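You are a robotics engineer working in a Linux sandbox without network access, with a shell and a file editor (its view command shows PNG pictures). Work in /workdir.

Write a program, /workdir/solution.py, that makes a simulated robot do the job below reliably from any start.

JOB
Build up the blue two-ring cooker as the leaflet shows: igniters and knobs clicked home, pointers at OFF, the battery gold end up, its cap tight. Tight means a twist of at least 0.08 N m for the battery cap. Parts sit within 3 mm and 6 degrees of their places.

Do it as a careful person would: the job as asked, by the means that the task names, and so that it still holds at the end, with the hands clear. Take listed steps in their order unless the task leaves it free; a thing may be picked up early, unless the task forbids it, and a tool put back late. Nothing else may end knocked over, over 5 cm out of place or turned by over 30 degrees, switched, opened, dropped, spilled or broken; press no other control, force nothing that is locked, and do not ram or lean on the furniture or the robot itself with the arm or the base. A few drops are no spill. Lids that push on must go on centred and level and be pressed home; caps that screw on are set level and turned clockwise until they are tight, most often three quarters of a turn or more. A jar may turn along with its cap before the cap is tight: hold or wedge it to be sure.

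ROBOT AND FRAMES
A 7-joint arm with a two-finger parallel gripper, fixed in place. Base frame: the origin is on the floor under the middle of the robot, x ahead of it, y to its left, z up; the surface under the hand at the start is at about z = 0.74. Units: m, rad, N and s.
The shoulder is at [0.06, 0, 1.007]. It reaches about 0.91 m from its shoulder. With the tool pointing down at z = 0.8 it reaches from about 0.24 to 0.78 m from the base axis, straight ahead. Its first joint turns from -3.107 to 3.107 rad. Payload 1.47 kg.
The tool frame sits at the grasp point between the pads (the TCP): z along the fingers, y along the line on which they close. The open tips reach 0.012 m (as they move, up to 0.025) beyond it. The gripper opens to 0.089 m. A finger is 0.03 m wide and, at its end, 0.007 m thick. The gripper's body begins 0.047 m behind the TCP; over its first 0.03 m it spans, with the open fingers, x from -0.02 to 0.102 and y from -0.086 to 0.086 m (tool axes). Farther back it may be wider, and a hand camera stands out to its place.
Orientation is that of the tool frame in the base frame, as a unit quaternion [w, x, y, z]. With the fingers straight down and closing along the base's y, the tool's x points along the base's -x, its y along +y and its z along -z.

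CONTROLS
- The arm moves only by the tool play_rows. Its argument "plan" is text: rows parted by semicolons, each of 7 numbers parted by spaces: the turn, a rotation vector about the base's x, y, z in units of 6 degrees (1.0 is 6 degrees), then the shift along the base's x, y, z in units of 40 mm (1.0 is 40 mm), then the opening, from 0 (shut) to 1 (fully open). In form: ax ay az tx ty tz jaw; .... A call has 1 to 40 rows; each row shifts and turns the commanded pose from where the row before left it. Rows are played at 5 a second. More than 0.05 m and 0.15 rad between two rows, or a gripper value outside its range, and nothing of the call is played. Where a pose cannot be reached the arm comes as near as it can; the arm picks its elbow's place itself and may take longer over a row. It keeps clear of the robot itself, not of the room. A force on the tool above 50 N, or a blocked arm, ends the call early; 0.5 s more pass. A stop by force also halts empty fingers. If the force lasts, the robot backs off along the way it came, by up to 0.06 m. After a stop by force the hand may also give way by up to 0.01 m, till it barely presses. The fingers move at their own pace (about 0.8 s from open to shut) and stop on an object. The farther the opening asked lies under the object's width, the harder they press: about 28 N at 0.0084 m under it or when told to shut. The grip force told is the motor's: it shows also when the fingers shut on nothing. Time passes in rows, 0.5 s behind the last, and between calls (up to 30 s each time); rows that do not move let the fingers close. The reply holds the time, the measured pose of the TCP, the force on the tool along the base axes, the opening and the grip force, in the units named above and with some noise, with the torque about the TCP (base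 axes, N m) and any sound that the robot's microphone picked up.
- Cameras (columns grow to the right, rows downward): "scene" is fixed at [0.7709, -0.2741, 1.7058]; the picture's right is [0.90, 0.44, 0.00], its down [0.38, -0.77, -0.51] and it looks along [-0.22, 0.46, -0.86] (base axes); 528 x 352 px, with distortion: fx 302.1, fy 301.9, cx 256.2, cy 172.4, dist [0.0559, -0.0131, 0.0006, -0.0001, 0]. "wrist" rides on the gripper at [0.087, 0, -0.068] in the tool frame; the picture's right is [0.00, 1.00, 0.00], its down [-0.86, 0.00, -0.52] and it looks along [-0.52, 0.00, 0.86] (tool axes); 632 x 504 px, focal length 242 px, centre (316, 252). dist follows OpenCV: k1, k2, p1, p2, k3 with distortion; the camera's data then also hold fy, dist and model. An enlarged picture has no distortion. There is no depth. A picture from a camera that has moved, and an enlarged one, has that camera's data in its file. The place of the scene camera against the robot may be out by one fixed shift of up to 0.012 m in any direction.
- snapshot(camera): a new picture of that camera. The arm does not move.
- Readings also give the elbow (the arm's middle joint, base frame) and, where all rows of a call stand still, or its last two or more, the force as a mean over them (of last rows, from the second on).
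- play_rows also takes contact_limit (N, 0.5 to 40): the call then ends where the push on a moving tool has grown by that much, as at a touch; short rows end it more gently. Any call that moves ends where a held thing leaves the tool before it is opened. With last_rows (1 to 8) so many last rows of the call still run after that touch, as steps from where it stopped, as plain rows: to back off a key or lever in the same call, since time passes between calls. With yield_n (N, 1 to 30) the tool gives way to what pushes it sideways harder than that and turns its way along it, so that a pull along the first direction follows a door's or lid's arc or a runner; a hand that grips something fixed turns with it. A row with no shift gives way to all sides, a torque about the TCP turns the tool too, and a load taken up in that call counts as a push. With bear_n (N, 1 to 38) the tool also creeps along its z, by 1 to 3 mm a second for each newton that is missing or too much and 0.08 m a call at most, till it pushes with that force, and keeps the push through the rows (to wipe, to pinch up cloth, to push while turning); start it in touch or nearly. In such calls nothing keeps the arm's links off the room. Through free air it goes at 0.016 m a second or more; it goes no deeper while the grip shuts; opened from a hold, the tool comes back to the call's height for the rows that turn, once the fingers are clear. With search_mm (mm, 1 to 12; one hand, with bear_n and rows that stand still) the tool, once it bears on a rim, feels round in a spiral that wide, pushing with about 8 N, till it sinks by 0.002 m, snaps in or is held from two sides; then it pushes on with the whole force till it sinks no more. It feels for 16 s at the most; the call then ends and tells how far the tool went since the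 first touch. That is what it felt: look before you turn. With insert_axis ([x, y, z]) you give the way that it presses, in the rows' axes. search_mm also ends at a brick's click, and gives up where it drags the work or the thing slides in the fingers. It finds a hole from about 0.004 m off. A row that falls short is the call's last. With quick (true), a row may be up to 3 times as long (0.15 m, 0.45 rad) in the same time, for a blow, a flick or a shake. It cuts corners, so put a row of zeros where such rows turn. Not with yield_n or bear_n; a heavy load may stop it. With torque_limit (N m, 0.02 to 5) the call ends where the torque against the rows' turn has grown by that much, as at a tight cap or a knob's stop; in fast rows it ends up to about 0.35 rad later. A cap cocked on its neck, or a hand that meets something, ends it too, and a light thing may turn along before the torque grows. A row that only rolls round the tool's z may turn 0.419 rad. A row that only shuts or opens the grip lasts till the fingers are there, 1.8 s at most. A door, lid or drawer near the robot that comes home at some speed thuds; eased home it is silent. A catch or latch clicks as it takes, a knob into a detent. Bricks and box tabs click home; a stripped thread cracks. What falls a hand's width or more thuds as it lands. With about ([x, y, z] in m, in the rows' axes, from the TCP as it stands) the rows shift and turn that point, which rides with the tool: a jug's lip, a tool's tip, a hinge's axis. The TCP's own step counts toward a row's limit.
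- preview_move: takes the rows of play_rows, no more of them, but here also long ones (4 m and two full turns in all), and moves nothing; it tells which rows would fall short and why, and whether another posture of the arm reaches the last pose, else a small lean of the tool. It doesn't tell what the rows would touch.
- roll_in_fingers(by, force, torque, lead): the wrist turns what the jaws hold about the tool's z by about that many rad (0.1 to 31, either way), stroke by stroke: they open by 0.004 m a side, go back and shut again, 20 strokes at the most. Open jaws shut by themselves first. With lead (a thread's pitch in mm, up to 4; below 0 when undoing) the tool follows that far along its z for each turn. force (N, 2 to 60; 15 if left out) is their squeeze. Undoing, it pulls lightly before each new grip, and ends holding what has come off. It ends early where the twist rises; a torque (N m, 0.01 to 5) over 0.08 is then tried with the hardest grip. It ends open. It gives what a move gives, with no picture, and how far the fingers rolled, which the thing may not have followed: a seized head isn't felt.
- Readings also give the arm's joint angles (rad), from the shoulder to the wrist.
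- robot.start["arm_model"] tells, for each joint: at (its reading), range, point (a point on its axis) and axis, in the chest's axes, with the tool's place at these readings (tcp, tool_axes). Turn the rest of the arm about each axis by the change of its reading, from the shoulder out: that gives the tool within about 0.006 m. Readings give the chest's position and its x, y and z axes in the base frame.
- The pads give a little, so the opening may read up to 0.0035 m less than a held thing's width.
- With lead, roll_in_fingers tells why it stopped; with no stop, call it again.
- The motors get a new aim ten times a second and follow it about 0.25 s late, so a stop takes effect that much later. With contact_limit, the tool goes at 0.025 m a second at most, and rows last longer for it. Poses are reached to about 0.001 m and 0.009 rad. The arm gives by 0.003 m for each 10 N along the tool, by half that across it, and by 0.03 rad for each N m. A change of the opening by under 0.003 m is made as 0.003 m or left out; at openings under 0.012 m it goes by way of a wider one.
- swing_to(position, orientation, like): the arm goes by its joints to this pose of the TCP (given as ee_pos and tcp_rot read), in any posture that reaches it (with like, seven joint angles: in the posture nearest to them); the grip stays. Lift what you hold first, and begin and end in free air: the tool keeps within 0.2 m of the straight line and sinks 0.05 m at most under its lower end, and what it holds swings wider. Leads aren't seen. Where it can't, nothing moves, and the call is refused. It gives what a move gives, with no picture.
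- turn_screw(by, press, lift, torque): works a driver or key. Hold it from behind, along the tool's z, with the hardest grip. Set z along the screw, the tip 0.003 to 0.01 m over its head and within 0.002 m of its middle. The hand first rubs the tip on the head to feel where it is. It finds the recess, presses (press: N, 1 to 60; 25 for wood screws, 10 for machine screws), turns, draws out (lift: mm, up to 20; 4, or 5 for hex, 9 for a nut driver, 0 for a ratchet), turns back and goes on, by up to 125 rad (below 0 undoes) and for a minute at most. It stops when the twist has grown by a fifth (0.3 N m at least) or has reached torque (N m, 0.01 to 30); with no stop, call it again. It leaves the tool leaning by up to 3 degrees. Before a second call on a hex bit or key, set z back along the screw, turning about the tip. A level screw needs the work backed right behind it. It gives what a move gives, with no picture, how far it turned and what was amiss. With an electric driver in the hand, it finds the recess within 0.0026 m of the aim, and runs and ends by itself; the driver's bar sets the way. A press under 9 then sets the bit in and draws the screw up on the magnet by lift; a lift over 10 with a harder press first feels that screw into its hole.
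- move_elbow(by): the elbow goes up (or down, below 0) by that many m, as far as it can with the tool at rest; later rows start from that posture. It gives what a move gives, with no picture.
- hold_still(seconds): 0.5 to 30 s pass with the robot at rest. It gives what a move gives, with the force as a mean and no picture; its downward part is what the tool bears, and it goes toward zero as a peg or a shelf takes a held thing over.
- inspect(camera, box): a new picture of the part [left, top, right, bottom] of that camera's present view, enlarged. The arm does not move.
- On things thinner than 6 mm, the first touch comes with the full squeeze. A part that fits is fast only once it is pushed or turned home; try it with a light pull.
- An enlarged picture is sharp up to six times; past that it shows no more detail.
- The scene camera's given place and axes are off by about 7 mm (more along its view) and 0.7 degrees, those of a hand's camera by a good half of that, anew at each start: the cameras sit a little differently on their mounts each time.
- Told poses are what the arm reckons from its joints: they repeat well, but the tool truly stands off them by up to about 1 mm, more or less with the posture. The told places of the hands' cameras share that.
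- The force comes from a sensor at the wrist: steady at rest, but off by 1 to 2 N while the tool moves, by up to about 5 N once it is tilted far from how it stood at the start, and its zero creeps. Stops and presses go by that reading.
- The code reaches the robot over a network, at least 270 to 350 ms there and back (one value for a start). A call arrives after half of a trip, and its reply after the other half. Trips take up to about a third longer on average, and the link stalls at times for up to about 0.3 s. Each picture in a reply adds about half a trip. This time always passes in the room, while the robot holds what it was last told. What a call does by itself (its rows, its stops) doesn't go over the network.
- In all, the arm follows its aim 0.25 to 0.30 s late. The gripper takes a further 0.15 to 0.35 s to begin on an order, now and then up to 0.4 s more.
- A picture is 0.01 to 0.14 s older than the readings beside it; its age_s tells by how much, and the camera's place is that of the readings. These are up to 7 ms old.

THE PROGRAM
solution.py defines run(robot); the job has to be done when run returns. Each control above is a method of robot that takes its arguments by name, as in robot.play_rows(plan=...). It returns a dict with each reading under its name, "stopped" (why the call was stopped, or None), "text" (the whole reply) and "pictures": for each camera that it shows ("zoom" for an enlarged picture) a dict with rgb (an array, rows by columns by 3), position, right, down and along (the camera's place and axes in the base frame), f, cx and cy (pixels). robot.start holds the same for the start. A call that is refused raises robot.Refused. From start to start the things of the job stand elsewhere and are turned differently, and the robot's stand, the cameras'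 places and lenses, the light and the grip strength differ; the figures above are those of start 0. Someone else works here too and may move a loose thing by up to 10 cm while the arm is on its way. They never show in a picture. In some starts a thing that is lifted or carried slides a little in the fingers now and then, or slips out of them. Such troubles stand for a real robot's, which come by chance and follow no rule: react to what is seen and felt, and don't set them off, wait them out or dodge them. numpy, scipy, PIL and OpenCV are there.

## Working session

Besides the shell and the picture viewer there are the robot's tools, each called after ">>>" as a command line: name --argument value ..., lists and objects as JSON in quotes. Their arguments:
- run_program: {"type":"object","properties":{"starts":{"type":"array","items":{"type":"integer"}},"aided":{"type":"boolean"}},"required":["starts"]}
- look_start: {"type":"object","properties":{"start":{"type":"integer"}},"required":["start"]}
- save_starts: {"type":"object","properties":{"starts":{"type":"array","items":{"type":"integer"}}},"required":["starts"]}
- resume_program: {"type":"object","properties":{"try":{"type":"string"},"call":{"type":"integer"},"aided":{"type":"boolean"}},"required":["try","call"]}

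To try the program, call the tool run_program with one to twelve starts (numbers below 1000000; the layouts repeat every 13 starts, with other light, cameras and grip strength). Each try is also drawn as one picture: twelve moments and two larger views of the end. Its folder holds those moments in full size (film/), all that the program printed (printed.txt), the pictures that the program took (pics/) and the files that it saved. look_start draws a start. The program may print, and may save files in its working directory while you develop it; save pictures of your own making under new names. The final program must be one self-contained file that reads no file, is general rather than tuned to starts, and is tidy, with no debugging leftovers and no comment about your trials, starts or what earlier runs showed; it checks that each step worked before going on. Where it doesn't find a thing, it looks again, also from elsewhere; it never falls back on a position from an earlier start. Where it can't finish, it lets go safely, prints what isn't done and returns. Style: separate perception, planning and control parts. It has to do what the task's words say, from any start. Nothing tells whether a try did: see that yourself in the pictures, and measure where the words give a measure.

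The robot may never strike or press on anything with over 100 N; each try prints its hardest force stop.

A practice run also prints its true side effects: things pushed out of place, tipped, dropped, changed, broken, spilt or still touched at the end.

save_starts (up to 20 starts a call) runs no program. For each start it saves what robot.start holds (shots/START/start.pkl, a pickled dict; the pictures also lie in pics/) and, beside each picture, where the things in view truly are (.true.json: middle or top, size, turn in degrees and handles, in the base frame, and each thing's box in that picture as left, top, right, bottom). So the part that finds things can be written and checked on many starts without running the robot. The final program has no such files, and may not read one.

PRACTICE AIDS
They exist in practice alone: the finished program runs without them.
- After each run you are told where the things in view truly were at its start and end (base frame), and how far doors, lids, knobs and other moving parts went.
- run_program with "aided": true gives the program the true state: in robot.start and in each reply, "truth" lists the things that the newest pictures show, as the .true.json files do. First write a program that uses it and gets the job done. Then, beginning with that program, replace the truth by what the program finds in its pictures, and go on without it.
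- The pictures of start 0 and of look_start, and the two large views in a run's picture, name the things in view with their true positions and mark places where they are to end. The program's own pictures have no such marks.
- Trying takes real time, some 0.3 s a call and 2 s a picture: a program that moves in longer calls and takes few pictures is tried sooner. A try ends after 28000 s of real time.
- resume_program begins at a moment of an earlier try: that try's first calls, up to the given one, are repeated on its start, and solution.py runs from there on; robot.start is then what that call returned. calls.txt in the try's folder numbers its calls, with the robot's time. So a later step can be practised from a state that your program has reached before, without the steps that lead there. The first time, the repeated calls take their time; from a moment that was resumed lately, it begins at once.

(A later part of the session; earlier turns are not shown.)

```bash
cd /workdir && cat src/32_grasps* src/40_control*
```

```text
# ======================================================================================
# Planning: how to take a part and where to put it
# ======================================================================================

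@dataclass
class Move:
    """A part is taken with the tool at `grasp` in the part's frame, and brought to `place`."""

    grasp: np.ndarray
    width: float
    place: Place
    cost: float


class Planner:
    """Finds holds on a part that suit both where it lies and where it goes, by way of a rest if there are none."""

    HOVER = 55 * MM
    STEEPEST, STEEPEST_CLOSING = 68 * DEG, 46 * DEG
    LEAST_ROOM = 0.5 * MM
    REST_COST = 2.5

    def __init__(self, space, kind):
        self.space, self.terrain, self.kind = space, space.terrain, kind
        self.ends = np.cumsum([0] + [len(grips.costs) for grips in kind.grips])
        self.own_costs = np.concatenate([grips.costs for grips in kind.grips])
        self.own_costs -= self.own_costs.min()

    def _arm_costs(self, tools, slant):
        """What it costs the arm to hold the tool in each pose, and to hover before it."""
        tilts, closing_tilts = angle_between(tools[:, :3, 2], -Z), abs(angle_between(tools[:, :3, 1], Z) - np.pi / 2)
        costs = np.full(len(tools), np.inf)
        usable = (tilts < min(slant, self.STEEPEST) + 0.01) & (closing_tilts < self.STEEPEST_CLOSING)
        if usable.any():
            hovers = tools[usable] @ pose(-Z * self.HOVER)
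            strain = self.space.postures(np.concatenate([tools[usable], hovers]), 30 * MM)[1].reshape(2, -1).max(0)
            costs[usable] = strain + 0.6 * tilts[usable] ** 2 + 0.8 * closing_tilts[usable]
        return costs

    def _room_costs(self, tool, shifts, width, slack):
        """What it costs that the hand comes close to other things, for each shift of the tool's pose."""
        fingers = apply(tool, Hand.closing_points(width))
        body = apply(tool, Hand.body_points(Hand.opening_for(width)))
        body = body[self.terrain.clearance(body, 40) < 45 * MM]
        costs = np.zeros(len(shifts))
        for points, spread, least, weight in ((fingers, 1, self.LEAST_ROOM, 0.3), (body, 7, 4 * MM, 0.5)):
            left = np.isfinite(costs)
            if len(points) and left.any():
                near, wide = (self.terrain.shifted_room(points, shifts[left], reach) - least
                              for reach in (spread, 2 * spread + 1))
                tight = ramp(near, 3 * least, 0) + 2 * ramp(wide, 0, -3 * MM) + 2 * ramp(near, 0, -slack - 1e-6)
                costs[left] += np.where(near > -slack, weight * tight, np.inf)
        return costs

    def grip_costs(self, place, wanted, refused=()):
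        """For each wanted grip: its least cost on a part in that place, and the tool's pose that has it."""
        costs, tools = np.full(self.ends[-1], np.inf), np.zeros((self.ends[-1], 4, 4))
        options = []
        for grips, first, last in zip(self.kind.grips, self.ends, self.ends[1:]):
            chosen = np.flatnonzero(wanted[first:last] & ((abs(grips.places[:, 0]) < MM) | (not place.on_axis)))
            if len(chosen):
                centre = grips.places[chosen].mean(0)
                options += [(grips, first + chosen, (grips.places[chosen] - centre) @ frame[:3, :3].T,
                             frame @ pose(centre, grips.rotation)) for frame in place.frame @ grips.handle.frames]
        if not options:
            return costs, tools
        centred = np.array([tool for *_, tool in options])
        arm_costs = self._arm_costs(centred, place.slant)
        for tool in refused:
            arm_costs[np.linalg.norm(centred[:, :3, :3] - tool[:3, :3], axis=(1, 2)) < 0.3] = np.inf
        for index in np.argsort(arm_costs)[:np.isfinite(arm_costs).sum()]:
            grips, numbers, shifts, tool = options[index]
            open_ones = costs[numbers] > arm_costs[index]
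            numbers, shifts = numbers[open_ones], shifts[open_ones]
            total = arm_costs[index] + self._room_costs(tool, shifts, grips.handle.width, place.slack)
            better = total < costs[numbers]
            costs[numbers[better]], tools[numbers[better]] = total[better], tool
            tools[numbers[better], :3, 3] += shifts[better]
        return costs, tools

    def rests(self, near, rotations, count):
        """Places on bare ground, handy for the arm, where the part can be set down to be taken anew."""
        kind, frames = self.kind, []
        points, radii = self.terrain.bare_spots()
        reach = np.linalg.norm((points - self.space.kinematics.shoulder)[:, :2], axis=1)
        merit = np.minimum(radii, 45 * MM) - 0.1 * abs(reach - 0.48) - 0.015 * np.linalg.norm(points - near, axis=1)
        footprint = np.linalg.norm((kind.shape.sparse - kind.shape.middle) @ rotations[0][:2].T, axis=1).max()
        merit[radii < footprint + 8 * MM] = -np.inf
        for _ in range(count):
            if np.isfinite(merit.max()):
                point = points[merit.argmax()]
                merit[np.linalg.norm(points - point, axis=1) < 0.1] = -np.inf
                frames += [kind.resting(rotation, point) for rotation in rotations]
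        return [Place(kind.squared(frame, self.terrain.cooker)) for frame in frames]

    def _best_onward(self, place, onward):
        """The least cost of going on from a place, given each grip's cost from there on."""
        total = self.own_costs + onward
        return (total + self.grip_costs(Place(self.kind.settled(place.frame)), np.isfinite(total))[0]).min()

    def first_move(self, frame, seat, refused=()):
        """The first move of the cheapest way from the part's pose to its seat, or None."""
        return (self._first_move(Place(frame), seat, refused, 4)
                or self._first_move(Place(frame, 2.5 * MM), seat, refused, 9))

    def _first_move(self, origin, seat, refused, rest_count):
        frame, every = origin.frame, np.ones(self.ends[-1], bool)
        taking, tools = self.grip_costs(origin, every, refused)
        taking += self.own_costs
        onward, goals = self.grip_costs(seat, every)[0], np.full(self.ends[-1], seat)
        for rotations in self.kind.layovers:
            if (taking + onward).min() < self.REST_COST + 1.5:
                break
            rests = self.rests(frame[:3, 3], rotations, rest_count)
            values = np.array([self.REST_COST + self._best_onward(rest, onward) for rest in rests])
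            wanted = np.isfinite(taking) | (rotations is not self.kind.layovers[-1])
            for rank, index in enumerate(np.argsort(values)[:np.isfinite(values).sum()]):
                if rank >= 6 and np.isfinite(taking + onward).any():
                    break
                total = values[index] + self.grip_costs(rests[index], wanted)[0]
                goals[total < onward] = rests[index]
                onward = np.minimum(onward, total)
        best = np.argmin(taking + onward)
        if np.isinf(taking[best] + onward[best]):
            return None
        width = self.kind.grips[np.searchsorted(self.ends, best, "right") - 1].handle.width
        return Move(inverse(frame) @ tools[best], width, goals[best], taking[best] + onward[best])

    def put_downs(self, grasp, width, place):
        """The poses that a part in that grasp can take at the place, best first."""
        frames = place.frame @ self.kind.alike
        tools = frames @ grasp
        costs = self._arm_costs(tools, place.slant + 15 * DEG)
        for index in np.flatnonzero(np.isfinite(costs)):
            costs[index] += self._room_costs(tools[index], np.zeros((1, 3)), width, place.slack + 1.5 * MM)[0]
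        return frames[np.argsort(costs)[:np.isfinite(costs).sum()]]


# ======================================================================================
# Control: the arm
# ======================================================================================

class Arm:
    """Moves the tool along poses, works the gripper and takes pictures."""

    ROW_SHIFT, ROW_TURN, ROWS_PER_CALL = 0.04, 6 * DEG, 40
    GIVE = np.array([0.2, 0.2, 0.3]) * MM  # by which the arm gives for each newton

    def __init__(self, robot):
        self.robot = robot
        self.jaw = 1.0
        self.clicks = 0
        self._read(robot.start)
        self.idle_force = self.force
        self.lens = View(robot.start["pictures"]["wrist"])
        self.told_mounts = [inverse(self.tool) @ self.lens.told]
        self.correction = np.eye(4)

    @property
    def told_mount(self):
        """The camera's place on the tool as the readings tell it, averaged over all pictures."""
        mounts = np.array(self.told_mounts)
        return pose(np.median(mounts[:, :3, 3], axis=0), Rotation.from_matrix(mounts[:, :3, :3]).mean().as_matrix())

    @property
    def mount(self):
        return self.told_mount @ self.correction

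    @property
    def push(self):
        return self.force - self.idle_force

    def _read(self, reply):
        """Takes over the readings of a reply; gives why the call was stopped, or None."""
        self.reply = reply  #DEV
        self.tool = pose(reply["ee_pos"], Rotation.from_quat(np.roll(reply["tcp_rot"], -1)).as_matrix())
        self.joints = np.array(reply["joint angles"])
        self.force = np.array(reply["ft_force"])
        self.gap = reply["finger_gap"]
        self.clicks += any(sound in str(reply.get("heard")) for sound in ("snap", "click"))
        if "left the tool" in str(reply.get("stopped")):
            raise Slipped("it slipped out of the fingers")
        return reply.get("stopped")

    def _rows(self, path, stride):
        rows, last = [], self.tool
        for frame in path:
            shift, twist = frame[:3, 3] - last[:3, 3], turn_vector(frame[:3, :3] @ last[:3, :3].T)
            count = int(max(np.linalg.norm(shift) / stride, np.linalg.norm(twist) / 0.13)) + 1
            if np.linalg.norm(shift) + np.linalg.norm(twist) > 1e-5:
                rows += [np.r_[twist / self.ROW_TURN, shift / self.ROW_SHIFT] / count] * count
            last = frame
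        return rows

    def _plan(self, rows):
        return "; ".join(" ".join(f"{value:.5f}" for value in (*row, self.jaw)) for row in rows)

    def follow(self, path, stride=0.04, rest=0, **options):
        """Plays the poses, then `rest` rows that stand still; gives why it was stopped, or None."""
        rows = self._rows(path, stride) + [np.zeros(6)] * rest
        for first in range(0, len(rows), self.ROWS_PER_CALL):
            stop = self._read(self.robot.play_rows(plan=self._plan(rows[first:first + self.ROWS_PER_CALL]), **options))
            if stop:
                return stop
        return None

    def rise(self, height, stride=8 * MM):
        self.follow([shifted(self.tool, Z * height)], stride)

    def step(self, shift, rows=1):
        """Shifts the pose that the arm is told to hold, whatever it gives under a load, and lets it come to rest."""
        plan = self._plan([np.r_[0, 0, 0, shift / self.ROW_SHIFT / rows]] * rows + [np.zeros(6)] * 2)
        return self._read(self.robot.play_rows(plan=plan))

    def creep(self, goal, limit=3.0):
        """Goes straight to the pose, the last stretch slowly; tells whether it ended at a touch."""
        way = goal[:3, 3] - self.tool[:3, 3]
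        if np.linalg.norm(way) > 12 * MM:
            if self.follow([shifted(goal, -8 * MM * unit(way))], 5 * MM, rest=1, contact_limit=limit + 1):
                return True
        return self.follow([goal], 1.3 * MM, rest=1, contact_limit=limit) is not None

    def settle(self, goal):
        """Brings the tool as close to a pose in free air as it gets."""
        for _ in range(3):
            if self.miss(goal) > 0.55 * MM:
                self.follow([goal], 5 * MM, rest=2)

    def open_to(self, gap):
        self.jaw = min(1.0, gap / Hand.OPEN)
        self.follow([], rest=2)

    def tare(self):
        """Takes the present reading as that of a tool which touches nothing."""
        self.follow([], rest=2)
        self.idle_force = self.force

    def push_down(self, force, way):
        """Presses down with up to that force, till it has sunk by `way` or hears a click; gives the force it came to."""
        start, clicks, told = self.tool[:3, 3], self.clicks, np.zeros(3)
        for _ in range(30):
            left = way - (start[2] - self.tool[2, 3])
            if self.push[2] > force - 1.5 or left < 0.3 * MM or self.clicks > clicks:
                break
            down = np.clip(min((force - self.push[2]) * self.GIVE[2], left), 0.7 * MM, 2.5 * MM)
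            shift = np.r_[np.clip((self.GIVE * self.push)[:2], -1.5 * MM, 1.5 * MM), -down]
            told += shift
            if self.step(shift):
                return 0.0
        reached = self.push[2]
        log('   pushed', self.push, round((start[2] - self.tool[2, 3]) * 1000, 1))  #DEV
        if np.linalg.norm(self.push) > 2.0:
            self.step(self.tool[:3, 3] - start - told, 3)
        return reached

    def feel_in(self, force, width):
        """Bears down and feels round in a spiral till the held part sinks, and eases off."""
        stop = self.follow([], rest=2, bear_n=force, search_mm=width / MM, insert_axis=[0, 0, -1])
        log('   felt', stop, self.push, self.reply['text'].split('\n')[-2:])  #DEV
        for _ in range(3):
            if np.linalg.norm(self.push) > 2.0:
                self.step(self.GIVE * self.push)

    def roll(self, angle, torque, pitch):
        """Turns the held part along its thread; gives how far the fingers rolled and whether the torque was reached."""
        reply = self.robot.roll_in_fingers(by=angle, torque=torque, lead=np.sign(angle) * pitch / MM)
        stop = self._read(reply)
        log('   rolled', reply.get("fingers rolled"), stop, self.gap)  #DEV
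        return abs(reply.get("fingers rolled", 0.0)), "torque asked" in str(stop)

    def can_follow(self, path):
        """Asks the robot whether it would reach every pose."""
        step = len(path) // self.ROWS_PER_CALL + 1
        frames = [self.tool, *path[::-1][::step][::-1]]
        rows = [np.r_[turn_vector(b[:3, :3] @ a[:3, :3].T) / self.ROW_TURN, (b[:3, 3] - a[:3, 3]) / self.ROW_SHIFT]
                for a, b in zip(frames, frames[1:])]
        try:
            return "every row is in reach" in self.robot.preview_move(plan=self._plan(rows))["text"]
        except self.robot.Refused:
            return False

    def swing(self, goal, joints):
        """Goes to the pose by the joints; False where the robot finds no way."""
        quaternion = np.roll(Rotation.from_matrix(goal[:3, :3]).as_quat(), 1)
        try:
            self._read(self.robot.swing_to(position=goal[:3, 3].tolist(), orientation=quaternion.tolist(),
                                           like=joints.tolist()))
        except self.robot.Refused:
            return False
        return True

    def miss(self, goal):
        """How far the tool is from a pose, with a degree counted as a millimetre."""
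        twist = turn_vector(goal[:3, :3] @ self.tool[:3, :3].T)
        return max(np.linalg.norm(goal[:3, 3] - self.tool[:3, 3]), np.linalg.norm(twist) / DEG * MM)

    def snapshot(self):
        return View(self.robot.snapshot(camera="wrist")["pictures"]["wrist"], self.correction)

    def close_up(self, point, width):
        """An enlarged picture from the hand's camera that is about that wide at the point."""
        self.lens.camera = self.tool @ self.mount
        half = np.clip(width / 2 / self.lens.pixel_size(point) / self.lens.size[0], 1 / 12, 1 / 2) * self.lens.size
        middle = np.clip(self.lens.project(point), half, self.lens.size - half)
        box = [int(round(value)) for value in (*(middle - half), *(middle + half))]
        picture = self.robot.inspect(camera="wrist", box=box)["pictures"]["zoom"]
        view = View(picture, self.correction, self.told_mount, self.gap)
        self.told_mounts.append(inverse(self.tool) @ view.told)
        return view
```

```bash
cd /workdir && cat src/50_work*
```

```text
# ======================================================================================
# Control: carrying the camera about, and keeping track of what it has seen
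# ======================================================================================

@dataclass(eq=False)
class Part:
    """A part and its last known pose; `sure` once close pictures have borne that out."""

    kind: Kind
    frame: np.ndarray
    missing: bool = False
    sure: bool = False
    mistakes: list = field(default_factory=list)    # where the hand went for it in vain

    @property
    def middle(self):
        return self.kind.middle(self.frame)

    @property
    def points(self):
        return apply(self.frame, self.kind.shape.sparse)


class Workplace:
    """What is known of the table, and the moves that carry the hand and its camera over it."""

    SAFE_HEIGHT = 1.0
    CALIBRATION_VIEWS = (((0, -10), -90, 50, 0.21, 90), ((0, -10), 180, 55, 0.25, 180), ((0, -10), 0, 55, 0.25, 0),
                         ((-109, -10), -90, 75, 0.15, -90), ((60, -10), 90, 75, 0.15, 90))
    SURVEY_SPOTS = ((-420, 190), (-270, 170), (-420, -30), (-260, -40), (-90, -70), (90, -70), (260, -40), (420, -30),
                    (270, 170), (420, 190))

    def __init__(self, robot):
        self.arm = Arm(robot)
        self.kinematics = Kinematics(robot.start)
        self.start_views = [View(robot.start["pictures"][camera]) for camera in ("wrist", "scene")]
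        self.cooker = None
        self.parts = []
        self.held = None
        self.load = np.zeros((0, 3))

    def terrain(self, without=None):
        present = [part for part in self.parts if not part.missing and part not in (without, self.held)]
        return Terrain(self.cooker, [(part.kind.shape, part.frame) for part in present])

    def space(self, without=None):
        return Space(self.kinematics, self.terrain(without))

    def cooker_direction(self, azimuth, rise=0):
        return self.cooker[:3, :3] @ direction_at(azimuth * DEG, rise * DEG)

    def travel(self, goal, joints, space):
        """Takes the tool to the pose over all that is in the way; False where the robot can't get there."""
        arm = self.arm
        riders = np.vstack([Hand.outer_points(round(arm.gap, 3)), self.load])
        path = space.way(arm.tool, arm.joints, goal, joints, riders)
        if arm.can_follow(path):
            arm.follow(path, rest=1)
        if arm.miss(goal) > 8 * MM or abs(arm.joints - joints).max() > 1.0:
            return self.swing_over(goal, joints)
        return True

    def go_to(self, goal):
        space = self.space()
        return self.travel(goal, space.postures(goal[None])[0][0], space)

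    def swing_over(self, goal, joints):
        """Goes up, swings by the joints into a posture like the given one, and comes down."""
        arm = self.arm
        for height in (self.SAFE_HEIGHT, self.SAFE_HEIGHT - 0.07):
            above = shifted(goal, Z * max(0, height - goal[2, 3]))
            (above_joints,), (reached,) = self.kinematics.solve(above[None], joints)
            if reached:
                arm.rise(max(0, height - arm.tool[2, 3]), arm.ROW_SHIFT)
                if arm.swing(above, above_joints) and arm.can_follow([goal]):
                    arm.follow([goal], rest=1)
                    return arm.miss(goal) < 8 * MM
        return False

    def stand_clear(self):
        self.arm.rise(max(0, self.SAFE_HEIGHT - self.arm.tool[2, 3]), self.arm.ROW_SHIFT / 2)
        self.arm.open_to(Hand.OPEN)

    def look(self, point, width, distance, wish, heading=np.zeros(3), at=None):
        """An enlarged picture of the point, or of the part `at` it, from the best place that the arm gets to."""
        space, sight = self.space(), self.terrain(at)

        def costs(directions):
            return wish(directions) + 3.0 * sight.hides(point + distance * directions, point + 2 * MM * Z, 2)

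        for goal, joints in space.lookouts(point, distance, self.arm.mount, self.arm.joints, costs, heading)[:4]:
            self.arm.jaw = 1.0
            if self.travel(goal, joints, space):
                return self.arm.close_up(point, width)
        return None

    def wide_views(self, aims):
        """Pictures of the surroundings of points, each taken as nearly as may be from a given direction."""
        views = [self.look(point, 0.38, 0.28, lambda directions: 2 * angle_between(directions, wanted))
                 for point, wanted in aims]
        return [view for view in views if view is not None]

    def survey_views(self, spots, rise=78, swerve=0):
        return self.wide_views([(apply(self.cooker, [x * MM, y * MM, BOARD_LEVEL]),
                                 self.cooker_direction(np.degrees(np.arctan2(y - 90, x / 2)) + swerve, rise))
                                for x, y in spots])

    def close_ups(self, part, earlier=()):
        """Two pictures of a part from different sides, and from other sides than the earlier ones."""
        size, views = part.kind.shape.size, []

        def wish(directions):
            apart = [(weight, angle_between(directions, view.eye - part.middle))
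                     for weight, taken in ((2, views), (1, earlier)) for view in taken]
            return (abs(angle_between(directions, Z) - 30 * DEG)
                    + sum(weight * np.maximum(0, 55 * DEG - angle) for weight, angle in apart))

        for _ in range(2):
            view = self.look(part.middle, 1.3 * size + 35 * MM, 0.15 + 0.4 * size, wish, at=part)
            if view is not None:
                views.append(view)
        return views

    def find_cooker(self):
        """Looks down on the blue patches of the first pictures, then all over the table, for the panel's dots."""
        spots = [spot for spot in map(blue_spot, self.start_views) if spot is not None]
        spots += [0.5 * level_direction(azimuth) + Z * (TABLE_HEIGHT - TABLE_LEVEL)
                  for azimuth in (0, 0.7, -0.7, 1.4, -1.4)]
        for spot in spots:
            for _ in range(2):
                outward = unit((spot - self.kinematics.shoulder) * [1, 1, 0])
                rotation = turn(Z * np.arctan2(-outward[1], -outward[0])) @ FINGERS_DOWN
                goal = pose(spot + 0.22 * Z - 0.07 * outward, rotation)
                if not self.swing_over(goal, self.kinematics.solve(goal[None])[0][0]):
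                    break
                view = self.arm.close_up(spot, 0.4)
                self.cooker = cooker_from_dots(view)
                if self.cooker is not None:
                    return view
                spot = blue_spot(self.arm.snapshot())
                if spot is None:
                    break
        raise Stuck("the cooker was not found")

    def calibrate(self, first_view):
        """Finds the cooker's exact pose and the error of the camera's mount from the dots, seen from all sides."""
        views = [first_view]
        for attempt in range(4):
            for (x, y), azimuth, rise, distance, heading in self.CALIBRATION_VIEWS:
                wanted = self.cooker_direction(azimuth + 35 * attempt, rise)
                views.append(self.look(apply(self.cooker, [x * MM, y * MM, 0]), 1.35 * distance, distance,
                                       lambda directions: 2 * angle_between(directions, wanted),
                                       0.5 * self.cooker_direction(heading)))
            self.cooker, correction, agreeing = calibration([view for view in views if view], self.cooker)
            if agreeing >= 25:
                self.arm.correction = correction
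                log('calibrated', len(views), agreeing, correction[:3, 3] * 1000, self.cooker[:3, 3] * 1000)  #DEV
                return
        raise Stuck("the dots on the cooker's panel were not seen well enough")

    def survey(self):
        """Notes where each part seems to be, from left to right."""
        views = self.survey_views(self.SURVEY_SPOTS)
        for kind in KINDS:
            matches = list(islice(find_parts(kind, views, self.terrain(), SEARCH_OUTLINE, "cooker"), kind.count))
            matches.sort(key=lambda match: match.frame[:3, 3] @ self.cooker[:3, 0])
            self.parts += [Part(kind, match.frame) for match in matches]
            self.parts += [Part(kind, self.cooker, missing=True) for _ in range(kind.count - len(matches))]

    def measure(self, part, seat=None, looks=1):
        """Takes a close look at a part, which may be in or near that seat, and corrects its pose; False if it is gone."""
        kind, terrain, earlier = part.kind, self.terrain(part), []
        near_seat = seat is not None and np.linalg.norm(kind.middle(seat) - part.middle) < 25 * MM
        was_sure, part.missing, part.sure = part.sure, False, False
        for look in range(1, 4):
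            views = self.close_ups(part, earlier)
            if not views:
                break
            match = locate(kind, views, part.middle, 10 * MM, terrain, [part.frame, seat] if near_seat else [part.frame])
            log('measure', kind.name, 'e %.2f c %.2f' % (match.edges, match.colours), 'moved', (kind.middle(match.frame) - part.middle) * 1000, truth_error(kind, match.frame))  #DEV
            keep('measure', kind=KINDS.index(kind), frame=part.frame, found=match.frame, seat=seat)  #DEV
            middle = kind.middle(match.frame)
            stayed = was_sure and np.linalg.norm(middle - part.middle) < 2.5 * MM
            suspect = sum(np.linalg.norm(middle - spot) < 6 * MM for spot in part.mistakes) > 1
            if match.convincing and not suspect or match.edges > 0.5 and (match.convincing or stayed):
                part.frame, part.sure = kind.squared(match.frame, self.cooker), True
                return True
            if match.edges > 0.36 and match.colours > 0.1:
                part.frame = match.frame
            elif look >= looks:
                break
            earlier += views
        part.missing = True
        return False

    def find(self, part, seat):
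        """Measures a part; if it has gone, looks for it nearby and then all over the table."""
        if not part.missing and self.measure(part, seat, looks=2):
            return
        place, ruled_out = apply(inverse(self.cooker), part.middle)[:2], []
        point = self.terrain().on_ground(place[None])[0]
        views = self.wide_views([(point, self.cooker_direction(azimuth, 72)) for azimuth in (-90, 30, 150)])
        if self.search(part, seat, views, np.clip([place - 0.15, place + 0.15], *SEARCH_OUTLINE), ruled_out):
            return
        for rise, swerve in ((78, 0), (62, 50), (62, -50), (70, 130)):
            views = self.survey_views([*self.SURVEY_SPOTS, (-84, 140), (84, 140)], rise, swerve)
            if self.search(part, seat, views, SEARCH_OUTLINE, ruled_out):
                return
            unsure = [other for other in self.parts if not other.sure and not other.missing]
            if not all([self.measure(other) for other in unsure]):
                ruled_out.clear()
        raise Stuck(f"the {part.kind.name} was not found")

    def search(self, part, seat, views, area, ruled_out):
        """Takes a close look at the likeliest places of a missing part in the pictures; whether it is at one of them."""
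        for ignored, tries in (("parts", 2), ("cooker", 2), ("nothing", 2)):
            matches = find_parts(part.kind, views, self.terrain(), area, ignored, ruled_out)
            keep('search', kind=KINDS.index(part.kind), area=area, count=len(views))  #DEV
            for match in islice((match for match in matches if match.score > 0.14 and match.colours > 0.02), tries):
                log('search', part.kind.name, ignored, '%.2f/%.2f' % (match.edges, match.colours))  #DEV
                part.frame = match.frame
                if self.measure(part, seat):
                    return True
                ruled_out.append(part.kind.middle(match.frame))
        return False
```

```bash
cd /workdir && cat src/55_hand* src/60_job*
```

```text
# ======================================================================================
# Control: taking, placing and fastening parts
# ======================================================================================

class OutOfReach(Trouble):
    """The robot would not go to a pose that was planned for it."""


class Handler:
    """What the hand does with a part. Each move is checked by a picture or by touch, and raises Trouble if it fails."""

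    HOVER = 28 * MM
    TIP = 30 * DEG                      # by which a part may sag in the fingers
    LEAST_EDGES = 0.26                  # the share of a part's outline that bears out where it is expected
    PRESS_FORCE = 40
    CAP_TORQUE, CAP_PITCH, LEAST_CAP_TURN = 0.14, 2 * MM, 4.5

    def __init__(self, site):
        self.site, self.arm = site, site.arm
        self.grasp, self.width, self.origin = None, 0.0, None

    def held_frame(self):
        return self.arm.tool @ inverse(self.grasp)

    def check_hold(self):
        if self.arm.gap < 0.5 * self.width - 1.5 * MM:
            raise Slipped("the fingers are empty")

    def last_look(self, part):
        """The part's pose as it shows from just above, unless something hides it from there."""
        kind = part.kind
        view = self.arm.close_up(part.middle, 1.3 * kind.shape.size + 25 * MM)
        match = best_match(kind, [part.frame], [Cutout(view, part.middle, 6 * MM, kind.shape)], self.site.terrain(part),
                           np.r_[1.5 * MM, 1.5 * MM, 0.2 * MM, [0.01] * 3])
        log('hover', 'e %.2f seen %.2f' % (match.edges, match.in_sight), 'shift', (kind.middle(match.frame) - part.middle) * 1000, truth_error(kind, match.frame))  #DEV
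        if match.edges > self.LEAST_EDGES:
            return match.frame
        if match.in_sight < 0.35:
            return part.frame
        part.mistakes.append(part.middle)
        raise Trouble("it is no longer where it was")

    def take(self, part, move, unscrew=False):
        site, arm, kind = self.site, self.arm, part.kind
        goal = part.frame @ move.grasp
        self.width, arm.jaw = move.width, Hand.opening_for(move.width) / Hand.OPEN
        if not site.go_to(goal @ pose(-Z * Planner.HOVER)) or not arm.can_follow([goal]):
            raise OutOfReach("the arm does not get there")
        frame = self.last_look(part)
        goal = frame @ move.grasp
        arm.tare()
        arm.creep(goal)
        off = apply(inverse(goal), arm.tool[:3, 3])
        log('at grasp', off * 1000, arm.push)  #DEV
        if np.linalg.norm(off) > 3 * MM:
            arm.follow([goal @ pose(-Z * Planner.HOVER)], 8 * MM)
            raise OutOfReach("the fingers met something on their way")
        arm.open_to(0)
        log('gripped gap %.1f of %.1f' % (arm.gap * 1000, move.width * 1000), arm.push)  #DEV
        if not -5.5 * MM < arm.gap - move.width < 2.5 * MM:
            part.mistakes.append(part.middle)
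            raise Trouble("the fingers did not close on it as they should")
        if unscrew:
            arm.roll(-16, 3 * self.CAP_TORQUE, self.CAP_PITCH)
            arm.open_to(0)
        self.grasp, self.origin = move.grasp @ pose(off * [1, 0, 1]), Place(frame, 3 * MM)
        pads = Z * (Hand.reach(move.width) - 8 * MM)
        points = apply(inverse(self.grasp), kind.shape.sparse[::5]) - pads
        site.held = part
        site.load = np.vstack([pads + points @ turn(Y * tip) for tip in (-self.TIP, 0, self.TIP)])
        arm.rise(25 * MM, 6 * MM)
        self.check_hold()

    def hover_over(self, place, height):
        """Carries the held part to above the place; gives the pose that it is to take there."""
        site, arm, space = self.site, self.arm, self.site.space()
        for frame in Planner(space, site.held.kind).put_downs(self.grasp, self.width, place)[:4]:
            goal = frame @ self.grasp
            clear = 8 * MM - space.terrain.room(goal[None], site.load, 1)[0]
            arrived = site.go_to(shifted(goal, Z * max(height, clear)))
            self.check_hold()
            if arrived and arm.can_follow([goal]):
                return frame
        raise OutOfReach("its place can't be reached with that hold")

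    def look_at_hold(self, view):
        """Corrects the grasp by a picture of the part in the fingers; False if the picture does not bear that out."""
        kind, frame = self.site.held.kind, view.tool @ inverse(self.grasp)
        match = locate_held(kind, frame, view, self.site.terrain())
        log('hold', 'e %.2f' % match.edges, 'shift', (kind.middle(match.frame) - kind.middle(frame)) @ view.tool[:3, :3] * 1000, 'turn', turn_vector(match.frame[:3, :3] @ frame[:3, :3].T) @ view.tool[:3, :3] / DEG, truth_error(kind, match.frame))  #DEV
        keep('hold', kind=KINDS.index(kind), frame=frame, found=match.frame, grasp=self.grasp, width=self.width)  #DEV
        if match.edges > self.LEAST_EDGES:
            self.grasp = inverse(match.frame) @ view.tool
        return match.edges > self.LEAST_EDGES

    def look_at_fixture(self, step, view):
        """How far the picture shows the fixture beside its expected place."""
        shape, at = step.fixture
        frame = self.site.cooker @ pose(at)
        sight = Behind(self.site.terrain(), step.kind.shape, view.tool @ inverse(self.grasp))
        cutout = Cutout(view, apply(frame, shape.middle), 6 * MM, shape)
        found, _ = refine(shape, frame, [cutout], sight, np.r_[0.7 * MM, 0.7 * MM, 0.05 * MM, [1e-4] * 3], 1.2 * MM)
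        log('fixture', (found[:3, 3] - frame[:3, 3]) @ self.site.cooker[:3, :3] * 1000)  #DEV
        return found[:3, 3] - frame[:3, 3]

    def lowest_lift(self, goal):
        """How far the tool has to stay above the pose for the hand to touch nothing."""
        return max(0.0, 0.7 * MM - self.site.terrain().room(goal[None], Hand.closing_points(self.width), 0)[0])

    def set_down(self, place):
        arm, part, kind = self.arm, self.site.held, self.site.held.kind
        frame = self.hover_over(place, self.HOVER)
        self.look_at_hold(arm.close_up(kind.middle(self.held_frame()), 1.3 * kind.shape.size + 25 * MM))
        goal = frame @ self.grasp
        arm.follow([shifted(goal, Z * (arm.tool[2, 3] - goal[2, 3]))], 5 * MM)
        arm.tare()
        arm.creep(shifted(goal, Z * (self.lowest_lift(goal) or -1.5 * MM)), 2.0)
        log('set down', (self.held_frame()[:3, 3] - frame[:3, 3]) * 1000, arm.push)  #DEV
        self.let_go()
        part.frame = kind.settled(part.frame)

    def insert(self, step, seat):
        """Brings the held part into its seat, as far as it goes without being fastened."""
        arm = self.arm
        frame = self.hover_over(seat, step.depth + self.HOVER)
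        for _ in range(3):
            middle = (step.kind.middle(self.held_frame()) + frame[:3, 3] + Z * step.depth) / 2
            view = arm.close_up(middle, 1.3 * step.kind.shape.size + 55 * MM)
            if not self.look_at_hold(view):
                raise Trouble("it does not sit in the fingers as it should")
            goal = shifted(frame, self.look_at_fixture(step, view)) @ self.grasp
            if self.lower_into(step, goal):
                return
            arm.rise(goal[2, 3] + step.depth + self.HOVER - arm.tool[2, 3], 5 * MM)
            self.check_hold()
        raise Trouble("it does not go in")

    def lower_into(self, step, goal):
        """Lowers the tool to the pose, feeling for the way where the part catches; whether the part has entered."""
        arm = self.arm
        entry = shifted(goal, Z * (step.depth + 4 * MM))
        arm.follow([shifted(goal, Z * (arm.tool[2, 3] - goal[2, 3]))], 5 * MM)
        arm.follow([entry], 5 * MM, rest=2, contact_limit=4)
        arm.settle(entry)
        arm.tare()
        lift = self.lowest_lift(goal)
        end = goal[2, 3] + max(lift, step.proud)
        arm.creep(shifted(goal, Z * (lift or -1.5 * MM)), 4.0)
        log('lowered', (arm.tool[:3, 3] - goal[:3, 3]) * 1000, 'lift %.1f' % (lift * 1000), arm.push)  #DEV
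        if arm.tool[2, 3] > end + 1.2 * MM:
            arm.push_down(8, arm.tool[2, 3] - end)
            log('eased in', (arm.tool[:3, 3] - goal[:3, 3]) * 1000, arm.push)  #DEV
        if arm.tool[2, 3] > min(end + 3 * MM, goal[2, 3] + step.depth - 0.8 * MM) and step.kind is not SUPPORT:
            arm.feel_in(10, 2 * MM)
            log('felt in', (arm.tool[:3, 3] - goal[:3, 3]) * 1000, arm.push)  #DEV
        self.check_hold()
        deep_enough = arm.tool[2, 3] < max(end + 2 * MM, goal[2, 3] + step.depth - 3 * MM)
        return deep_enough and np.linalg.norm((arm.tool - goal)[:2, 3]) < 4.5 * MM

    def screw_tight(self):
        """Turns the cap on its neck till it is tight; False if it never gets so, or binds too early."""
        self.note_release()
        turned = 0.0
        for _ in range(3):
            angle, tight = self.arm.roll(8, self.CAP_TORQUE, self.CAP_PITCH)
            turned += angle
            if tight:
                return turned > self.LEAST_CAP_TURN
        return False

    def press(self, part, seat):
        """Pushes a part home with the shut fingertips; whether it clicked, or was home already and bore the force."""
        site, arm, clicks = self.site, self.arm, self.arm.clicks
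        top = np.r_[seat.frame[:2, 3], part.frame[2, 3] + part.kind.shape.height]
        tools = np.array([pose(top + Z * Hand.reach(0), rotation @ FINGERS_DOWN) for rotation in upright(around(12))])
        space = site.space(part)
        joints, costs = space.postures(tools, 0)
        cramped = space.terrain.room(tools, Hand.outer_points(0), 2) < 8 * MM
        tool = tools[np.argmin(costs + 0.06 * abs(joints - arm.joints).sum(1) + 10 * cramped)]
        arm.jaw = 0.0
        if not site.go_to(shifted(tool, Z * 25 * MM)):
            raise Trouble("the arm does not get over it")
        arm.settle(shifted(tool, Z * 10 * MM))
        arm.tare()
        touched = arm.creep(shifted(tool, -Z * 7 * MM), 2.0)
        log('press touch', touched, (arm.tool[:3, 3] - tool[:3, 3]) * 1000, arm.push)  #DEV
        lowest = seat.frame[2, 3] + part.kind.shape.height + Hand.reach(0) - 7 * MM
        borne = touched and arm.push_down(self.PRESS_FORCE, arm.tool[2, 3] - lowest) > self.PRESS_FORCE - 2
        log('pressed', (arm.tool[:3, 3] - tool[:3, 3]) * 1000, arm.push, arm.clicks - clicks)  #DEV
        arm.rise(35 * MM)
        return arm.clicks > clicks or borne

    def note_release(self):
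        site = self.site
        if site.held is not None:
            site.held.frame, site.held.sure = self.held_frame(), False
        site.held, site.load = None, np.zeros((0, 3))

    def let_go(self):
        self.note_release()
        self.arm.open_to(max(self.arm.gap, Hand.opening_for(self.width)))
        self.arm.rise(45 * MM)

    def empty_hand(self, trouble):
        """Ends a move that has failed. A part that is still held goes back to where it was taken from."""
        part = self.site.held
        if part is not None and not isinstance(trouble, Slipped):
            try:
                return self.set_down(self.origin)
            except Slipped:
                pass
            except Trouble:
                self.arm.creep(shifted(self.arm.tool, -Z * 0.2))
        elif part is not None:
            part.missing = True
        self.let_go()


# ======================================================================================
# The job
# ======================================================================================

class Assembly:
    """Works through the leaflet. A step counts as done once pictures show its part fastened in its seat."""

    ROUNDS = 16
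    SEAT_OFFSET, SEAT_ANGLE = 2.6 * MM, 4.5 * DEG

    def __init__(self, site):
        self.site, self.hand = site, Handler(site)
        self.steps = leaflet_steps()
        self.parts = {}
        self.done, self.fastened = set(), set()
        self.rounds = dict.fromkeys(self.steps, 0)
        self.refused = {step: [] for step in self.steps}

    @property
    def pending(self):
        return [step for step in self.steps if step not in self.done]

    def build(self):
        self.work_off()
        self.doubt(self.site.cooker[:3, 3], np.inf)
        self.work_off()

    def work_off(self):
        while self.pending:
            step = self.pending[0]
            checkpoint(self, step)  #DEV
            self.rounds[step] += 1
            if self.rounds[step] > self.ROUNDS:
                raise Stuck(f"the {step.name} could not be fitted")
            try:
                self.advance(step)
            except Trouble as trouble:
                print(f"{step.name}: {trouble}")
                self.recover(step, trouble)

    def recover(self, step, trouble):
        """Frees the hand and finds the step's part again. What a carried part may have struck is checked anew."""
        part, carrying, where = self.parts[step], self.site.held is not None, self.site.arm.tool[:3, 3]
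        self.hand.empty_hand(trouble)
        if part.missing:
            self.site.find(part, self.seat_of(step).frame)
        if carrying:
            self.doubt(where, 0.15)

    def doubt(self, point, distance):
        """Has the loose parts in sight near a point looked at once more."""
        hidden = {step.covers for step, part in self.parts.items()
                  if step.misfit(inverse(self.site.cooker) @ part.frame)[0] < step.kind.shape.radius}
        self.done -= {step for step in self.done - hidden - self.fastened
                      if np.linalg.norm((self.parts[step].middle - point)[:2]) < distance}

    def part_for(self, step):
        if step not in self.parts:
            free = [part for part in self.site.parts if part.kind is step.kind and part not in self.parts.values()]
            self.parts[step] = min(free, key=lambda part: part.missing)
        return self.parts[step]

    def seat_of(self, step):
        return replace(step.seat, frame=self.site.cooker @ step.seat.frame)

    def advance(self, step):
        """Looks at the step's part, and does what comes next: moves it, presses it home or ticks it off."""
        site, part, seat = self.site, self.part_for(step), self.seat_of(step)
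        site.find(part, seat.frame)
        beside, above, angle = step.misfit(inverse(site.cooker) @ part.frame)
        if beside < 0.02: log('misfit %.1f %.1f %.1f' % (beside * 1000, above * 1000, angle / DEG), (inverse(site.cooker) @ part.frame - step.seat.frame)[:3, 3] * 1000)  #DEV
        entered = beside < self.SEAT_OFFSET and above < step.depth - 2 * MM and angle < 2 * self.SEAT_ANGLE
        seated = beside < self.SEAT_OFFSET and abs(above) < self.SEAT_OFFSET and angle < self.SEAT_ANGLE
        if seated and (step in self.fastened or not step.fastening):
            self.done.add(step)
        elif entered and step.fastening == "click":
            if self.hand.press(part, seat):
                self.fastened.add(step)
        else:
            self.fastened.discard(step)
            self.bring(step, part, seat, unscrew=step.fastening == "thread" and beside < 2 * self.SEAT_OFFSET)

    def bring(self, step, part, seat, unscrew):
        """Takes the part to its seat, or to a rest on the way there."""
        hand, refused = self.hand, self.refused[step]
        move = Planner(self.site.space(part), part.kind).first_move(part.frame, seat, refused)
        if move is None:
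            refused.clear()
            self.make_room(part)
            raise Trouble("no way to take it was found")
        log('move', 'seat' if move.place is seat else 'rest', 'cost %.1f w %.0f tilt %.0f' % (move.cost, move.width * 1000, angle_between((part.frame @ move.grasp)[:3, 2], -Z) / DEG))  #DEV
        tool, clicks = part.frame @ move.grasp, hand.arm.clicks
        try:
            hand.take(part, move, unscrew)
            if move.place is not seat:
                return hand.set_down(move.place)
            hand.insert(step, seat)
        except OutOfReach:
            refused.append(tool)
            raise
        if hand.screw_tight() if step.fastening == "thread" else step.fastening and hand.arm.clicks > clicks:
            self.fastened.add(step)
        hand.let_go()

    def make_room(self, part):
        """Takes a loose part away that lies close to one which the fingers can't get at."""
        site, fitted = self.site, [self.parts[step] for step in self.done]
        gaps = {other: cdist(part.points, other.points).min() for other in site.parts
                if other is not part and other not in fitted and not other.missing}
        for other in sorted(gaps, key=gaps.get):
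            if gaps[other] < 25 * MM and site.measure(other):
                planner = Planner(site.space(other), other.kind)
                rests = planner.rests(other.middle, other.kind.layovers[0], 1)
                move = planner.first_move(other.frame, rests[0]) if rests else None
                if move is not None:
                    self.hand.take(other, move)
                    return self.hand.set_down(move.place)


def run(robot):
    site = Workplace(robot)
    assembly = Assembly(site)
    try:
        site.calibrate(site.find_cooker())
        site.survey()
        assembly.build()
        print("The cooker is built up.")
    except (Stuck, Trouble, robot.Refused) as reason:
        print(f"Stopped: {reason}. Not done: {', '.join(step.name for step in assembly.pending)}.")
        if site.held is not None:
            assembly.hand.empty_hand(reason)
    site.stand_clear()
```

```bash
cd /workdir && cat runs/022_start76/log.txt | cut -c1-200; diff <(grep -v '#DEV' runs/022_start76/solution.py) solution.py | head -150
```

```text
[66] ===== 0 left igniter clock 130.7
[72] measure igniter e 0.07 c 0.22 moved [-0.8  1.3 -0.6] <est-true [-107.5  240.8   -7.1] tilt 130/90>
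[80] measure igniter e 0.07 c 0.08 moved [ 0.4  0.5 -1. ] <est-true [-106.1  240.2   -7.4] tilt 134/90>
[90] search igniter parts 0.33/0.87
[96] measure igniter e 0.14 c 0.40 moved [-3.9 -3.8 -9.9] <est-true [-47.   98.8 -18.9] tilt 93/90>
[96] search igniter parts 0.26/1.00
[102] measure igniter e 0.17 c 0.46 moved [-2.2 -1.4 -2.6] <est-true [ 46.1 213.8  -9.8] tilt 88/90>
[102] search igniter parts 0.24/0.79
[108] measure igniter e 0.22 c 0.10 moved [-8.1 11.1  0.5] <est-true [ 21.8 227.9  -7.2] tilt 88/90>
[108] search igniter nothing 0.21/1.00
[114] measure igniter e 0.13 c 1.00 moved [0.1 0.5 1.5] <est-true [-69.  209.1  -3.7] tilt 80/90>
[114] search igniter nothing 0.23/1.00
[120] measure igniter e 0.17 c 0.83 moved [-5.4  2.2 -0.4] <est-true [-78.9 180.   -8.1] tilt 97/90>
[156] search igniter parts 0.38/0.40
[162] measure igniter e 0.05 c 0.40 moved [-1.2  0.8 -1.4] <est-true [ 11.2 188.6  55.5] tilt 6/90>
[162] search igniter parts 0.28/0.66
[168] measure igniter e 0.20 c 0.30 moved [0.7 0.2 1.1] <est-true [ 250.9 -177.6   50.3] tilt 91/90>
[168] search igniter parts 0.29/0.40
[174] measure igniter e 0.17 c 0.40 moved [-0.  -4.5 -1.7] <est-true [  16.  -104.2   50. ] tilt 92/90>
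[174] search igniter nothing 0.32/0.57
[174] search igniter nothing 0.32/0.40
[180] measure igniter e 0.07 c 0.40 moved [-0.6  0.6 -0.8] <est-true [158.1 179.4  89.5] tilt 168/90>
[186] measure pan support e 0.66 c 0.86 moved [-0.2 -0.   0.5] <est-true [-0.8 -0.   1.7] tilt 0/0>
[192] measure pan support e 0.70 c 0.72 moved [-0.2 -0.2  0.1] <est-true [ 0.2 -0.5  1.5] tilt 8/8>
[198] measure large burner cap e 0.74 c 0.87 moved [ 0.2 -0.   1.1] <est-true [-0.5 -0.4  1.4] tilt 0/0>
[204] measure small burner cap e 0.74 c 0.91 moved [-0.5  0.3  1. ] <est-true [ 0.  -0.2  1.5] tilt 0/0>
[210] measure large crown e 0.63 c 0.85 moved [ 0.2 -0.6  0. ] <est-true [-0.8 -0.8  0.9] tilt 23/23>
[216] measure small crown e 0.61 c 0.90 moved [-0.7  0.   0.7] <est-true [-0.3 -0.7  1.2] tilt 36/36>
[222] measure battery cap e 0.66 c 0.84 moved [-0.4  0.2  0.9] <est-true [-0.4 -0.   0.6] tilt 0/0>
[228] measure knob e 0.62 c 0.95 moved [0.3 0.2 1.2] <est-true [-0.   0.1  0.9] tilt 1/0>
[234] measure knob e 0.66 c 1.00 moved [0.1 0.3 0.2] <est-true [ 0.2 -0.1  1.2] tilt 0/0>
[240] measure battery e 0.76 c 0.89 moved [-0.4  0.1  0.9] <est-true [-0.3 -0.   1.2] tilt 0/0>
[246] measure mixing tube e 0.77 c 0.77 moved [0.5 0.3 1. ] <est-true [-0.7 -0.1  1.1] tilt 0/0>
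[252] measure mixing tube e 0.76 c 0.68 moved [-0.3  0.2  0.3] <est-true [0.1 0.2 0.8] tilt 0/0>
[258] measure igniter e 0.50 c 0.71 moved [0.4 0.3 0.4] <est-true [-0.4  0.2  1.1] tilt 90/90>
[277] swing
[298] search igniter parts 0.24/0.65
[304] measure igniter e 0.05 c 0.40 moved [ 10.7   5.2 -55.4] <est-true [13.2 79.4  0.2] tilt 86/90>
[304] search igniter parts 0.21/0.40
[310] measure igniter e 0.17 c 0.40 moved [ 3.  -5.1 -2.4] <est-true [241.1 -49.1  53. ] tilt 88/90>
[310] search igniter parts 0.17/0.40
[316] measure igniter e 0.05 c 0.40 moved [-0.1  0.7 -0.7] <est-true [  21.3 -205.5   53.6] tilt 102/90>
[316] search igniter nothing 0.38/0.59
[316] search igniter nothing 0.27/0.86
[322] measure igniter e 0.19 c 0.94 moved [7.8 9.4 8.3] <est-true [  88.8 -192.9    5.4] tilt 102/90>
[358] search igniter parts 0.29/0.40
[364] measure igniter e 0.14 c 0.40 moved [-0.6  0.1  1.1] <est-true [  26.1 -206.    47.9] tilt 90/90>
[364] search igniter parts 0.29/0.56
[367] measure igniter e 0.30 c 0.75 moved [-2.  -0.6  0.1] <est-true [243.6  76.8  -7.6] tilt 88/90>
[367] search igniter parts 0.26/0.40
[373] measure igniter e 0.16 c 0.62 moved [-0.6 -1.8  1.7] <est-true [217.3  74.5  53.1] tilt 87/90>
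[373] search igniter nothing 0.29/0.99
[379] measure igniter e 0.20 c 0.91 moved [-2.3 -3.4  3. ] <est-true [243.  -36.8  -4.6] tilt 90/90>
[379] search igniter nothing 0.21/0.71
[385] measure igniter e 0.22 c 0.63 moved [-2.  -3.6 -1. ] <est-true [-64.9 181.   -5.2] tilt 60/90>
[421] search igniter parts 0.41/0.77
[427] measure igniter e 0.15 c 0.40 moved [ 0.2  4.1 -5.8] <est-true [235.5  61.8 -12.1] tilt 90/90>
[427] search igniter parts 0.31/0.40
[433] measure igniter e 0.16 c 0.40 moved [ 0.3 -0.4  1.1] <est-true [ 45.2 -90.3  54.5] tilt 18/90>
[433] search igniter parts 0.20/1.00
[439] measure igniter e 0.01 c 1.00 moved [ 1.7 -2.8 -3.9] <est-true [263.8 -40.8  -5.8] tilt 94/90>
[439] search igniter nothing 0.49/0.40
[445] measure igniter e 0.48 c 0.00 moved [0.1 1.1 4.8] <est-true [ 95.  -89.2  10.7] tilt 11/90>
[445] search igniter nothing 0.36/0.60
[451] measure igniter e 0.15 c 0.08 moved [ 0.4  1.4 -1.4] <est-true [ 240.8 -187.3   15.1] tilt 86/90>
[451] Traceback (most recent call last):
  File "solution.py", line 2292, in run
    job.build(); print('BUILT')
    ~~~~~~~~~^^
  File "solution.py", line 2123, in build
    self.work_off()
    ~~~~~~~~~~~~~^^
  File "solution.py", line 2135, in work_off
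    self.advance(step)
    ~~~~~~~~~~~~^^^^^^
  File "solution.py", line 2168, in advance
    site.find(part, seat.frame)
    ~~~~~~~~~^^^^^^^^^^^^^^^^^^
  File "solution.py", line 1866, in find
    raise Stuck(f"the {part.kind.name} was not found")
<run_path>.Stuck: the igniter was not found

[451] PRINT ^^^^^^^^^
  File "solution.py", line 1866, in find
    raise Stuck(f"the {part.kind.name} was not found")
<run_path>.Stuck: the igniter was not found

[453] cpu 171.27
117a118,125
> def rim_points(outline, radius, level):
>     """Points round a level rectangle with rounded corners."""
>     (left, front), (right, back) = outline
>     points = np.vstack([grid(spaced(left, right, MM), [front, back]), grid([left, right], spaced(front, back, MM))])
>     centres = np.clip(points, outline[0] + radius, outline[1] - radius)
>     return np.c_[centres + radius * unit(points - centres), np.full(len(points), level)]
> 
> 
272a281,282
> RIMS = np.vstack([rim_points(BOARD_OUTLINE, 14 * MM, BOARD_LEVEL), rim_points(BOARD_OUTLINE, 14 * MM, TABLE_LEVEL),
>                   rim_points(BODY_OUTLINE, 6 * MM, 0), rim_points(PLATE_OUTLINE, 0, PLATE_LEVEL)])
1242a1253
>     rims = [apply(terrain.cooker, RIMS)] if ignored != "nothing" else []
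1247a1259
>         unexplained = ~view.covered_by([], fixtures, 2.5 * MM) * np.where(view.covered_by([], rims, 4 * MM), 0.3, 1)
1249c1261
<                   view.detail(on_table & ~view.covered_by([], fixtures, 2.5 * MM)), view.colours["glare"]]
---
>                   view.detail(on_table * unexplained), view.colours["glare"]]
1277c1289
<             if all(np.linalg.norm(middle - place) > 4 * MM for place in places):
---
>             if all(np.linalg.norm(middle - place) > 4 * MM for place in (*places, *ruled_out)):
1828c1840
<         for _ in range(looks):
---
>         for look in range(1, 4):
1838a1851,1854
>             if match.edges > 0.36 and match.colours > 0.1:
>                 part.frame = match.frame
>             elif look >= looks:
>                 break
1863c1879
<         for ignored, tries in (("parts", 3), ("nothing", 2)):
---
>         for ignored, tries in (("parts", 2), ("cooker", 2), ("nothing", 2)):
1869c1885
<                 ruled_out.append(part.middle)
---
>                 ruled_out.append(part.kind.middle(match.frame))
2208,2277d2223
< 
< 
< import pickle, time, traceback
< np.set_printoptions(precision=1, suppress=True, linewidth=200)
< TRUE_NAMES = {'mixing tube': 'mixing tube', 'large crown': 'large burner crown', 'small crown': 'small burner crown', 'pan support': 'round pan support', 'battery': 'igniter battery', 'igniter': 'spark igniter', 'knob': 'control knob'}
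< LOG = open('log.txt', 'w'); CALLS = open('replies.txt', 'w'); SPY = None; LAST = 99; RESUME = None
< def log(*a): print(f'[{SPY.n}]', *[round(x, 2) if isinstance(x, float) else x for x in a], file=LOG, flush=True)
< def truth_error(kind, frame):
<     near = [t for t in SPY.truth or [] if t['name'] == TRUE_NAMES.get(kind.name, kind.name)]
<     if not near: return ''
<     m = apply(frame, Z * 12.85 * MM) if kind is IGNITER else kind.middle(frame)
<     t = min(near, key=lambda t: np.linalg.norm(t['centre'] - m))
<     return f"<est-true {(m - t['centre']) * 1000} tilt {angle_between(frame[:3, 2], Z) / DEG:.0f}/{t.get('tilt')}>"
< KEPT = []; SUBSETS = None
< def keep(tag, **k): KEPT.append(dict(k, tag=tag, n=max(SPY.pics), parts=[(KINDS.index(p.kind), p.frame, p is SPY.site.held or p.missing) for p in SPY.site.parts]))
< class Spy:
<     def __init__(s, robot):
<         s._r = robot; s.start = robot.start; s.Refused = robot.Refused; s.n = 0; s.truth = None; s.pics = {}
<     def __getattr__(s, name):
<         f = getattr(s._r, name)
<         def call(**k):
<             s.n += 1
<             try: r = f(**k)
<             except s.Refused as e: log('REFUSED', name, e); raise
<             if r.get('pictures'): s.truth = r.get('truth')
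<             for c, p in (r.get('pictures') or {}).items(): s.pics[s.n] = dict(pic=dict(p, rgb=None), truth=r.get('truth'), tool=s.site.arm.tool, gap=s.site.arm.gap)
<             print(s.n, name, {a: b for a, b in k.items() if a != 'plan'}, k.get('plan', '').count(';') + 1, ' | '.join(r['text'].split('\n')), file=CALLS, flush=True)
<             if r.get('stopped') and 'changed by as much' not in r['stopped']: log('STOP', name, r['stopped'])
<             if name == 'swing_to': log('swing')
<             if name == 'preview_move' and 'every row' not in r['text']: log('PREVIEW', r['text'][:160])
<             if r.get('heard'): log('SOUND', str(r['heard'])[:120])
<             return r
<         return call
< LASTSTEP = None
< def checkpoint(job, step):
<     global LASTSTEP
<     site, ix = job.site, job.steps.index
<     if step is not LASTSTEP: log('=====', ix(step), step.name, 'clock', site.arm.reply['clock'])
<     LASTSTEP = step
<     state = dict(n=SPY.n, cooker=site.cooker, correction=site.arm.correction, mount=site.arm.told_mount, start=SPY.start if not STATES else None, jaw=site.arm.jaw,
<                  parts=[(KINDS.index(p.kind), p.frame, p.missing, p.sure) for p in site.parts], done=[ix(s) for s in job.done], fastened=[ix(s) for s in job.fastened],
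<                  assigned={ix(s): site.parts.index(p) for s, p in job.parts.items()}, step=ix(step))
<     STATES.append(state); pickle.dump(STATES, open('states.pkl', 'wb')); pickle.dump((SPY.pics, KEPT), open('pics.pkl', 'wb'))
<     if ix(step) >= LAST: raise Stuck('dev stop')
< STATES = []
< def print(*a, _p=print, **k):
<     _p(*a, **k)
<     if 'file' not in k: log('PRINT', *a)
< def run(robot):
<     global SPY
<     SPY = Spy(robot); t0 = time.process_time()
<     try:
<         if RESUME:
<             sts = pickle.load(open(f'/workdir/runs/{RESUME[0]}/states.pkl', 'rb')); st = [s for s in sts if s['n'] == RESUME[1]][0]; SPY.start = sts[0]['start']; SPY.n = st['n']
<             site = SPY.site = Workplace(SPY); site.cooker = st['cooker']; site.arm.correction = st['correction']; site.arm.told_mounts = [st['mount']] * 30; site.arm.jaw = st['jaw']
<             site.parts = [Part(KINDS[k], *r) for k, *r in st['parts']]; site.arm.follow([], rest=1)
<             job = Assembly(site); job.done = {job.steps[i] for i in st['done']}; job.fastened = {job.steps[i] for i in st['fastened']}
<             job.parts = {job.steps[i]: site.parts[j] for i, j in st['assigned'].items()}
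<         else:
<             site = SPY.site = Workplace(SPY); job = Assembly(site); site.calibrate(site.find_cooker()); site.survey()
<         job.build(); print('BUILT')
<     except Exception:
<         log(traceback.format_exc()); print(traceback.format_exc()[-150:])
<     site.stand_clear()
<     log('cpu', time.process_time() - t0); pickle.dump((SPY.pics, KEPT), open('pics.pkl', 'wb'))
< 
< 
< LAST=6
< 
< RESUME=('021_start76',65)
```

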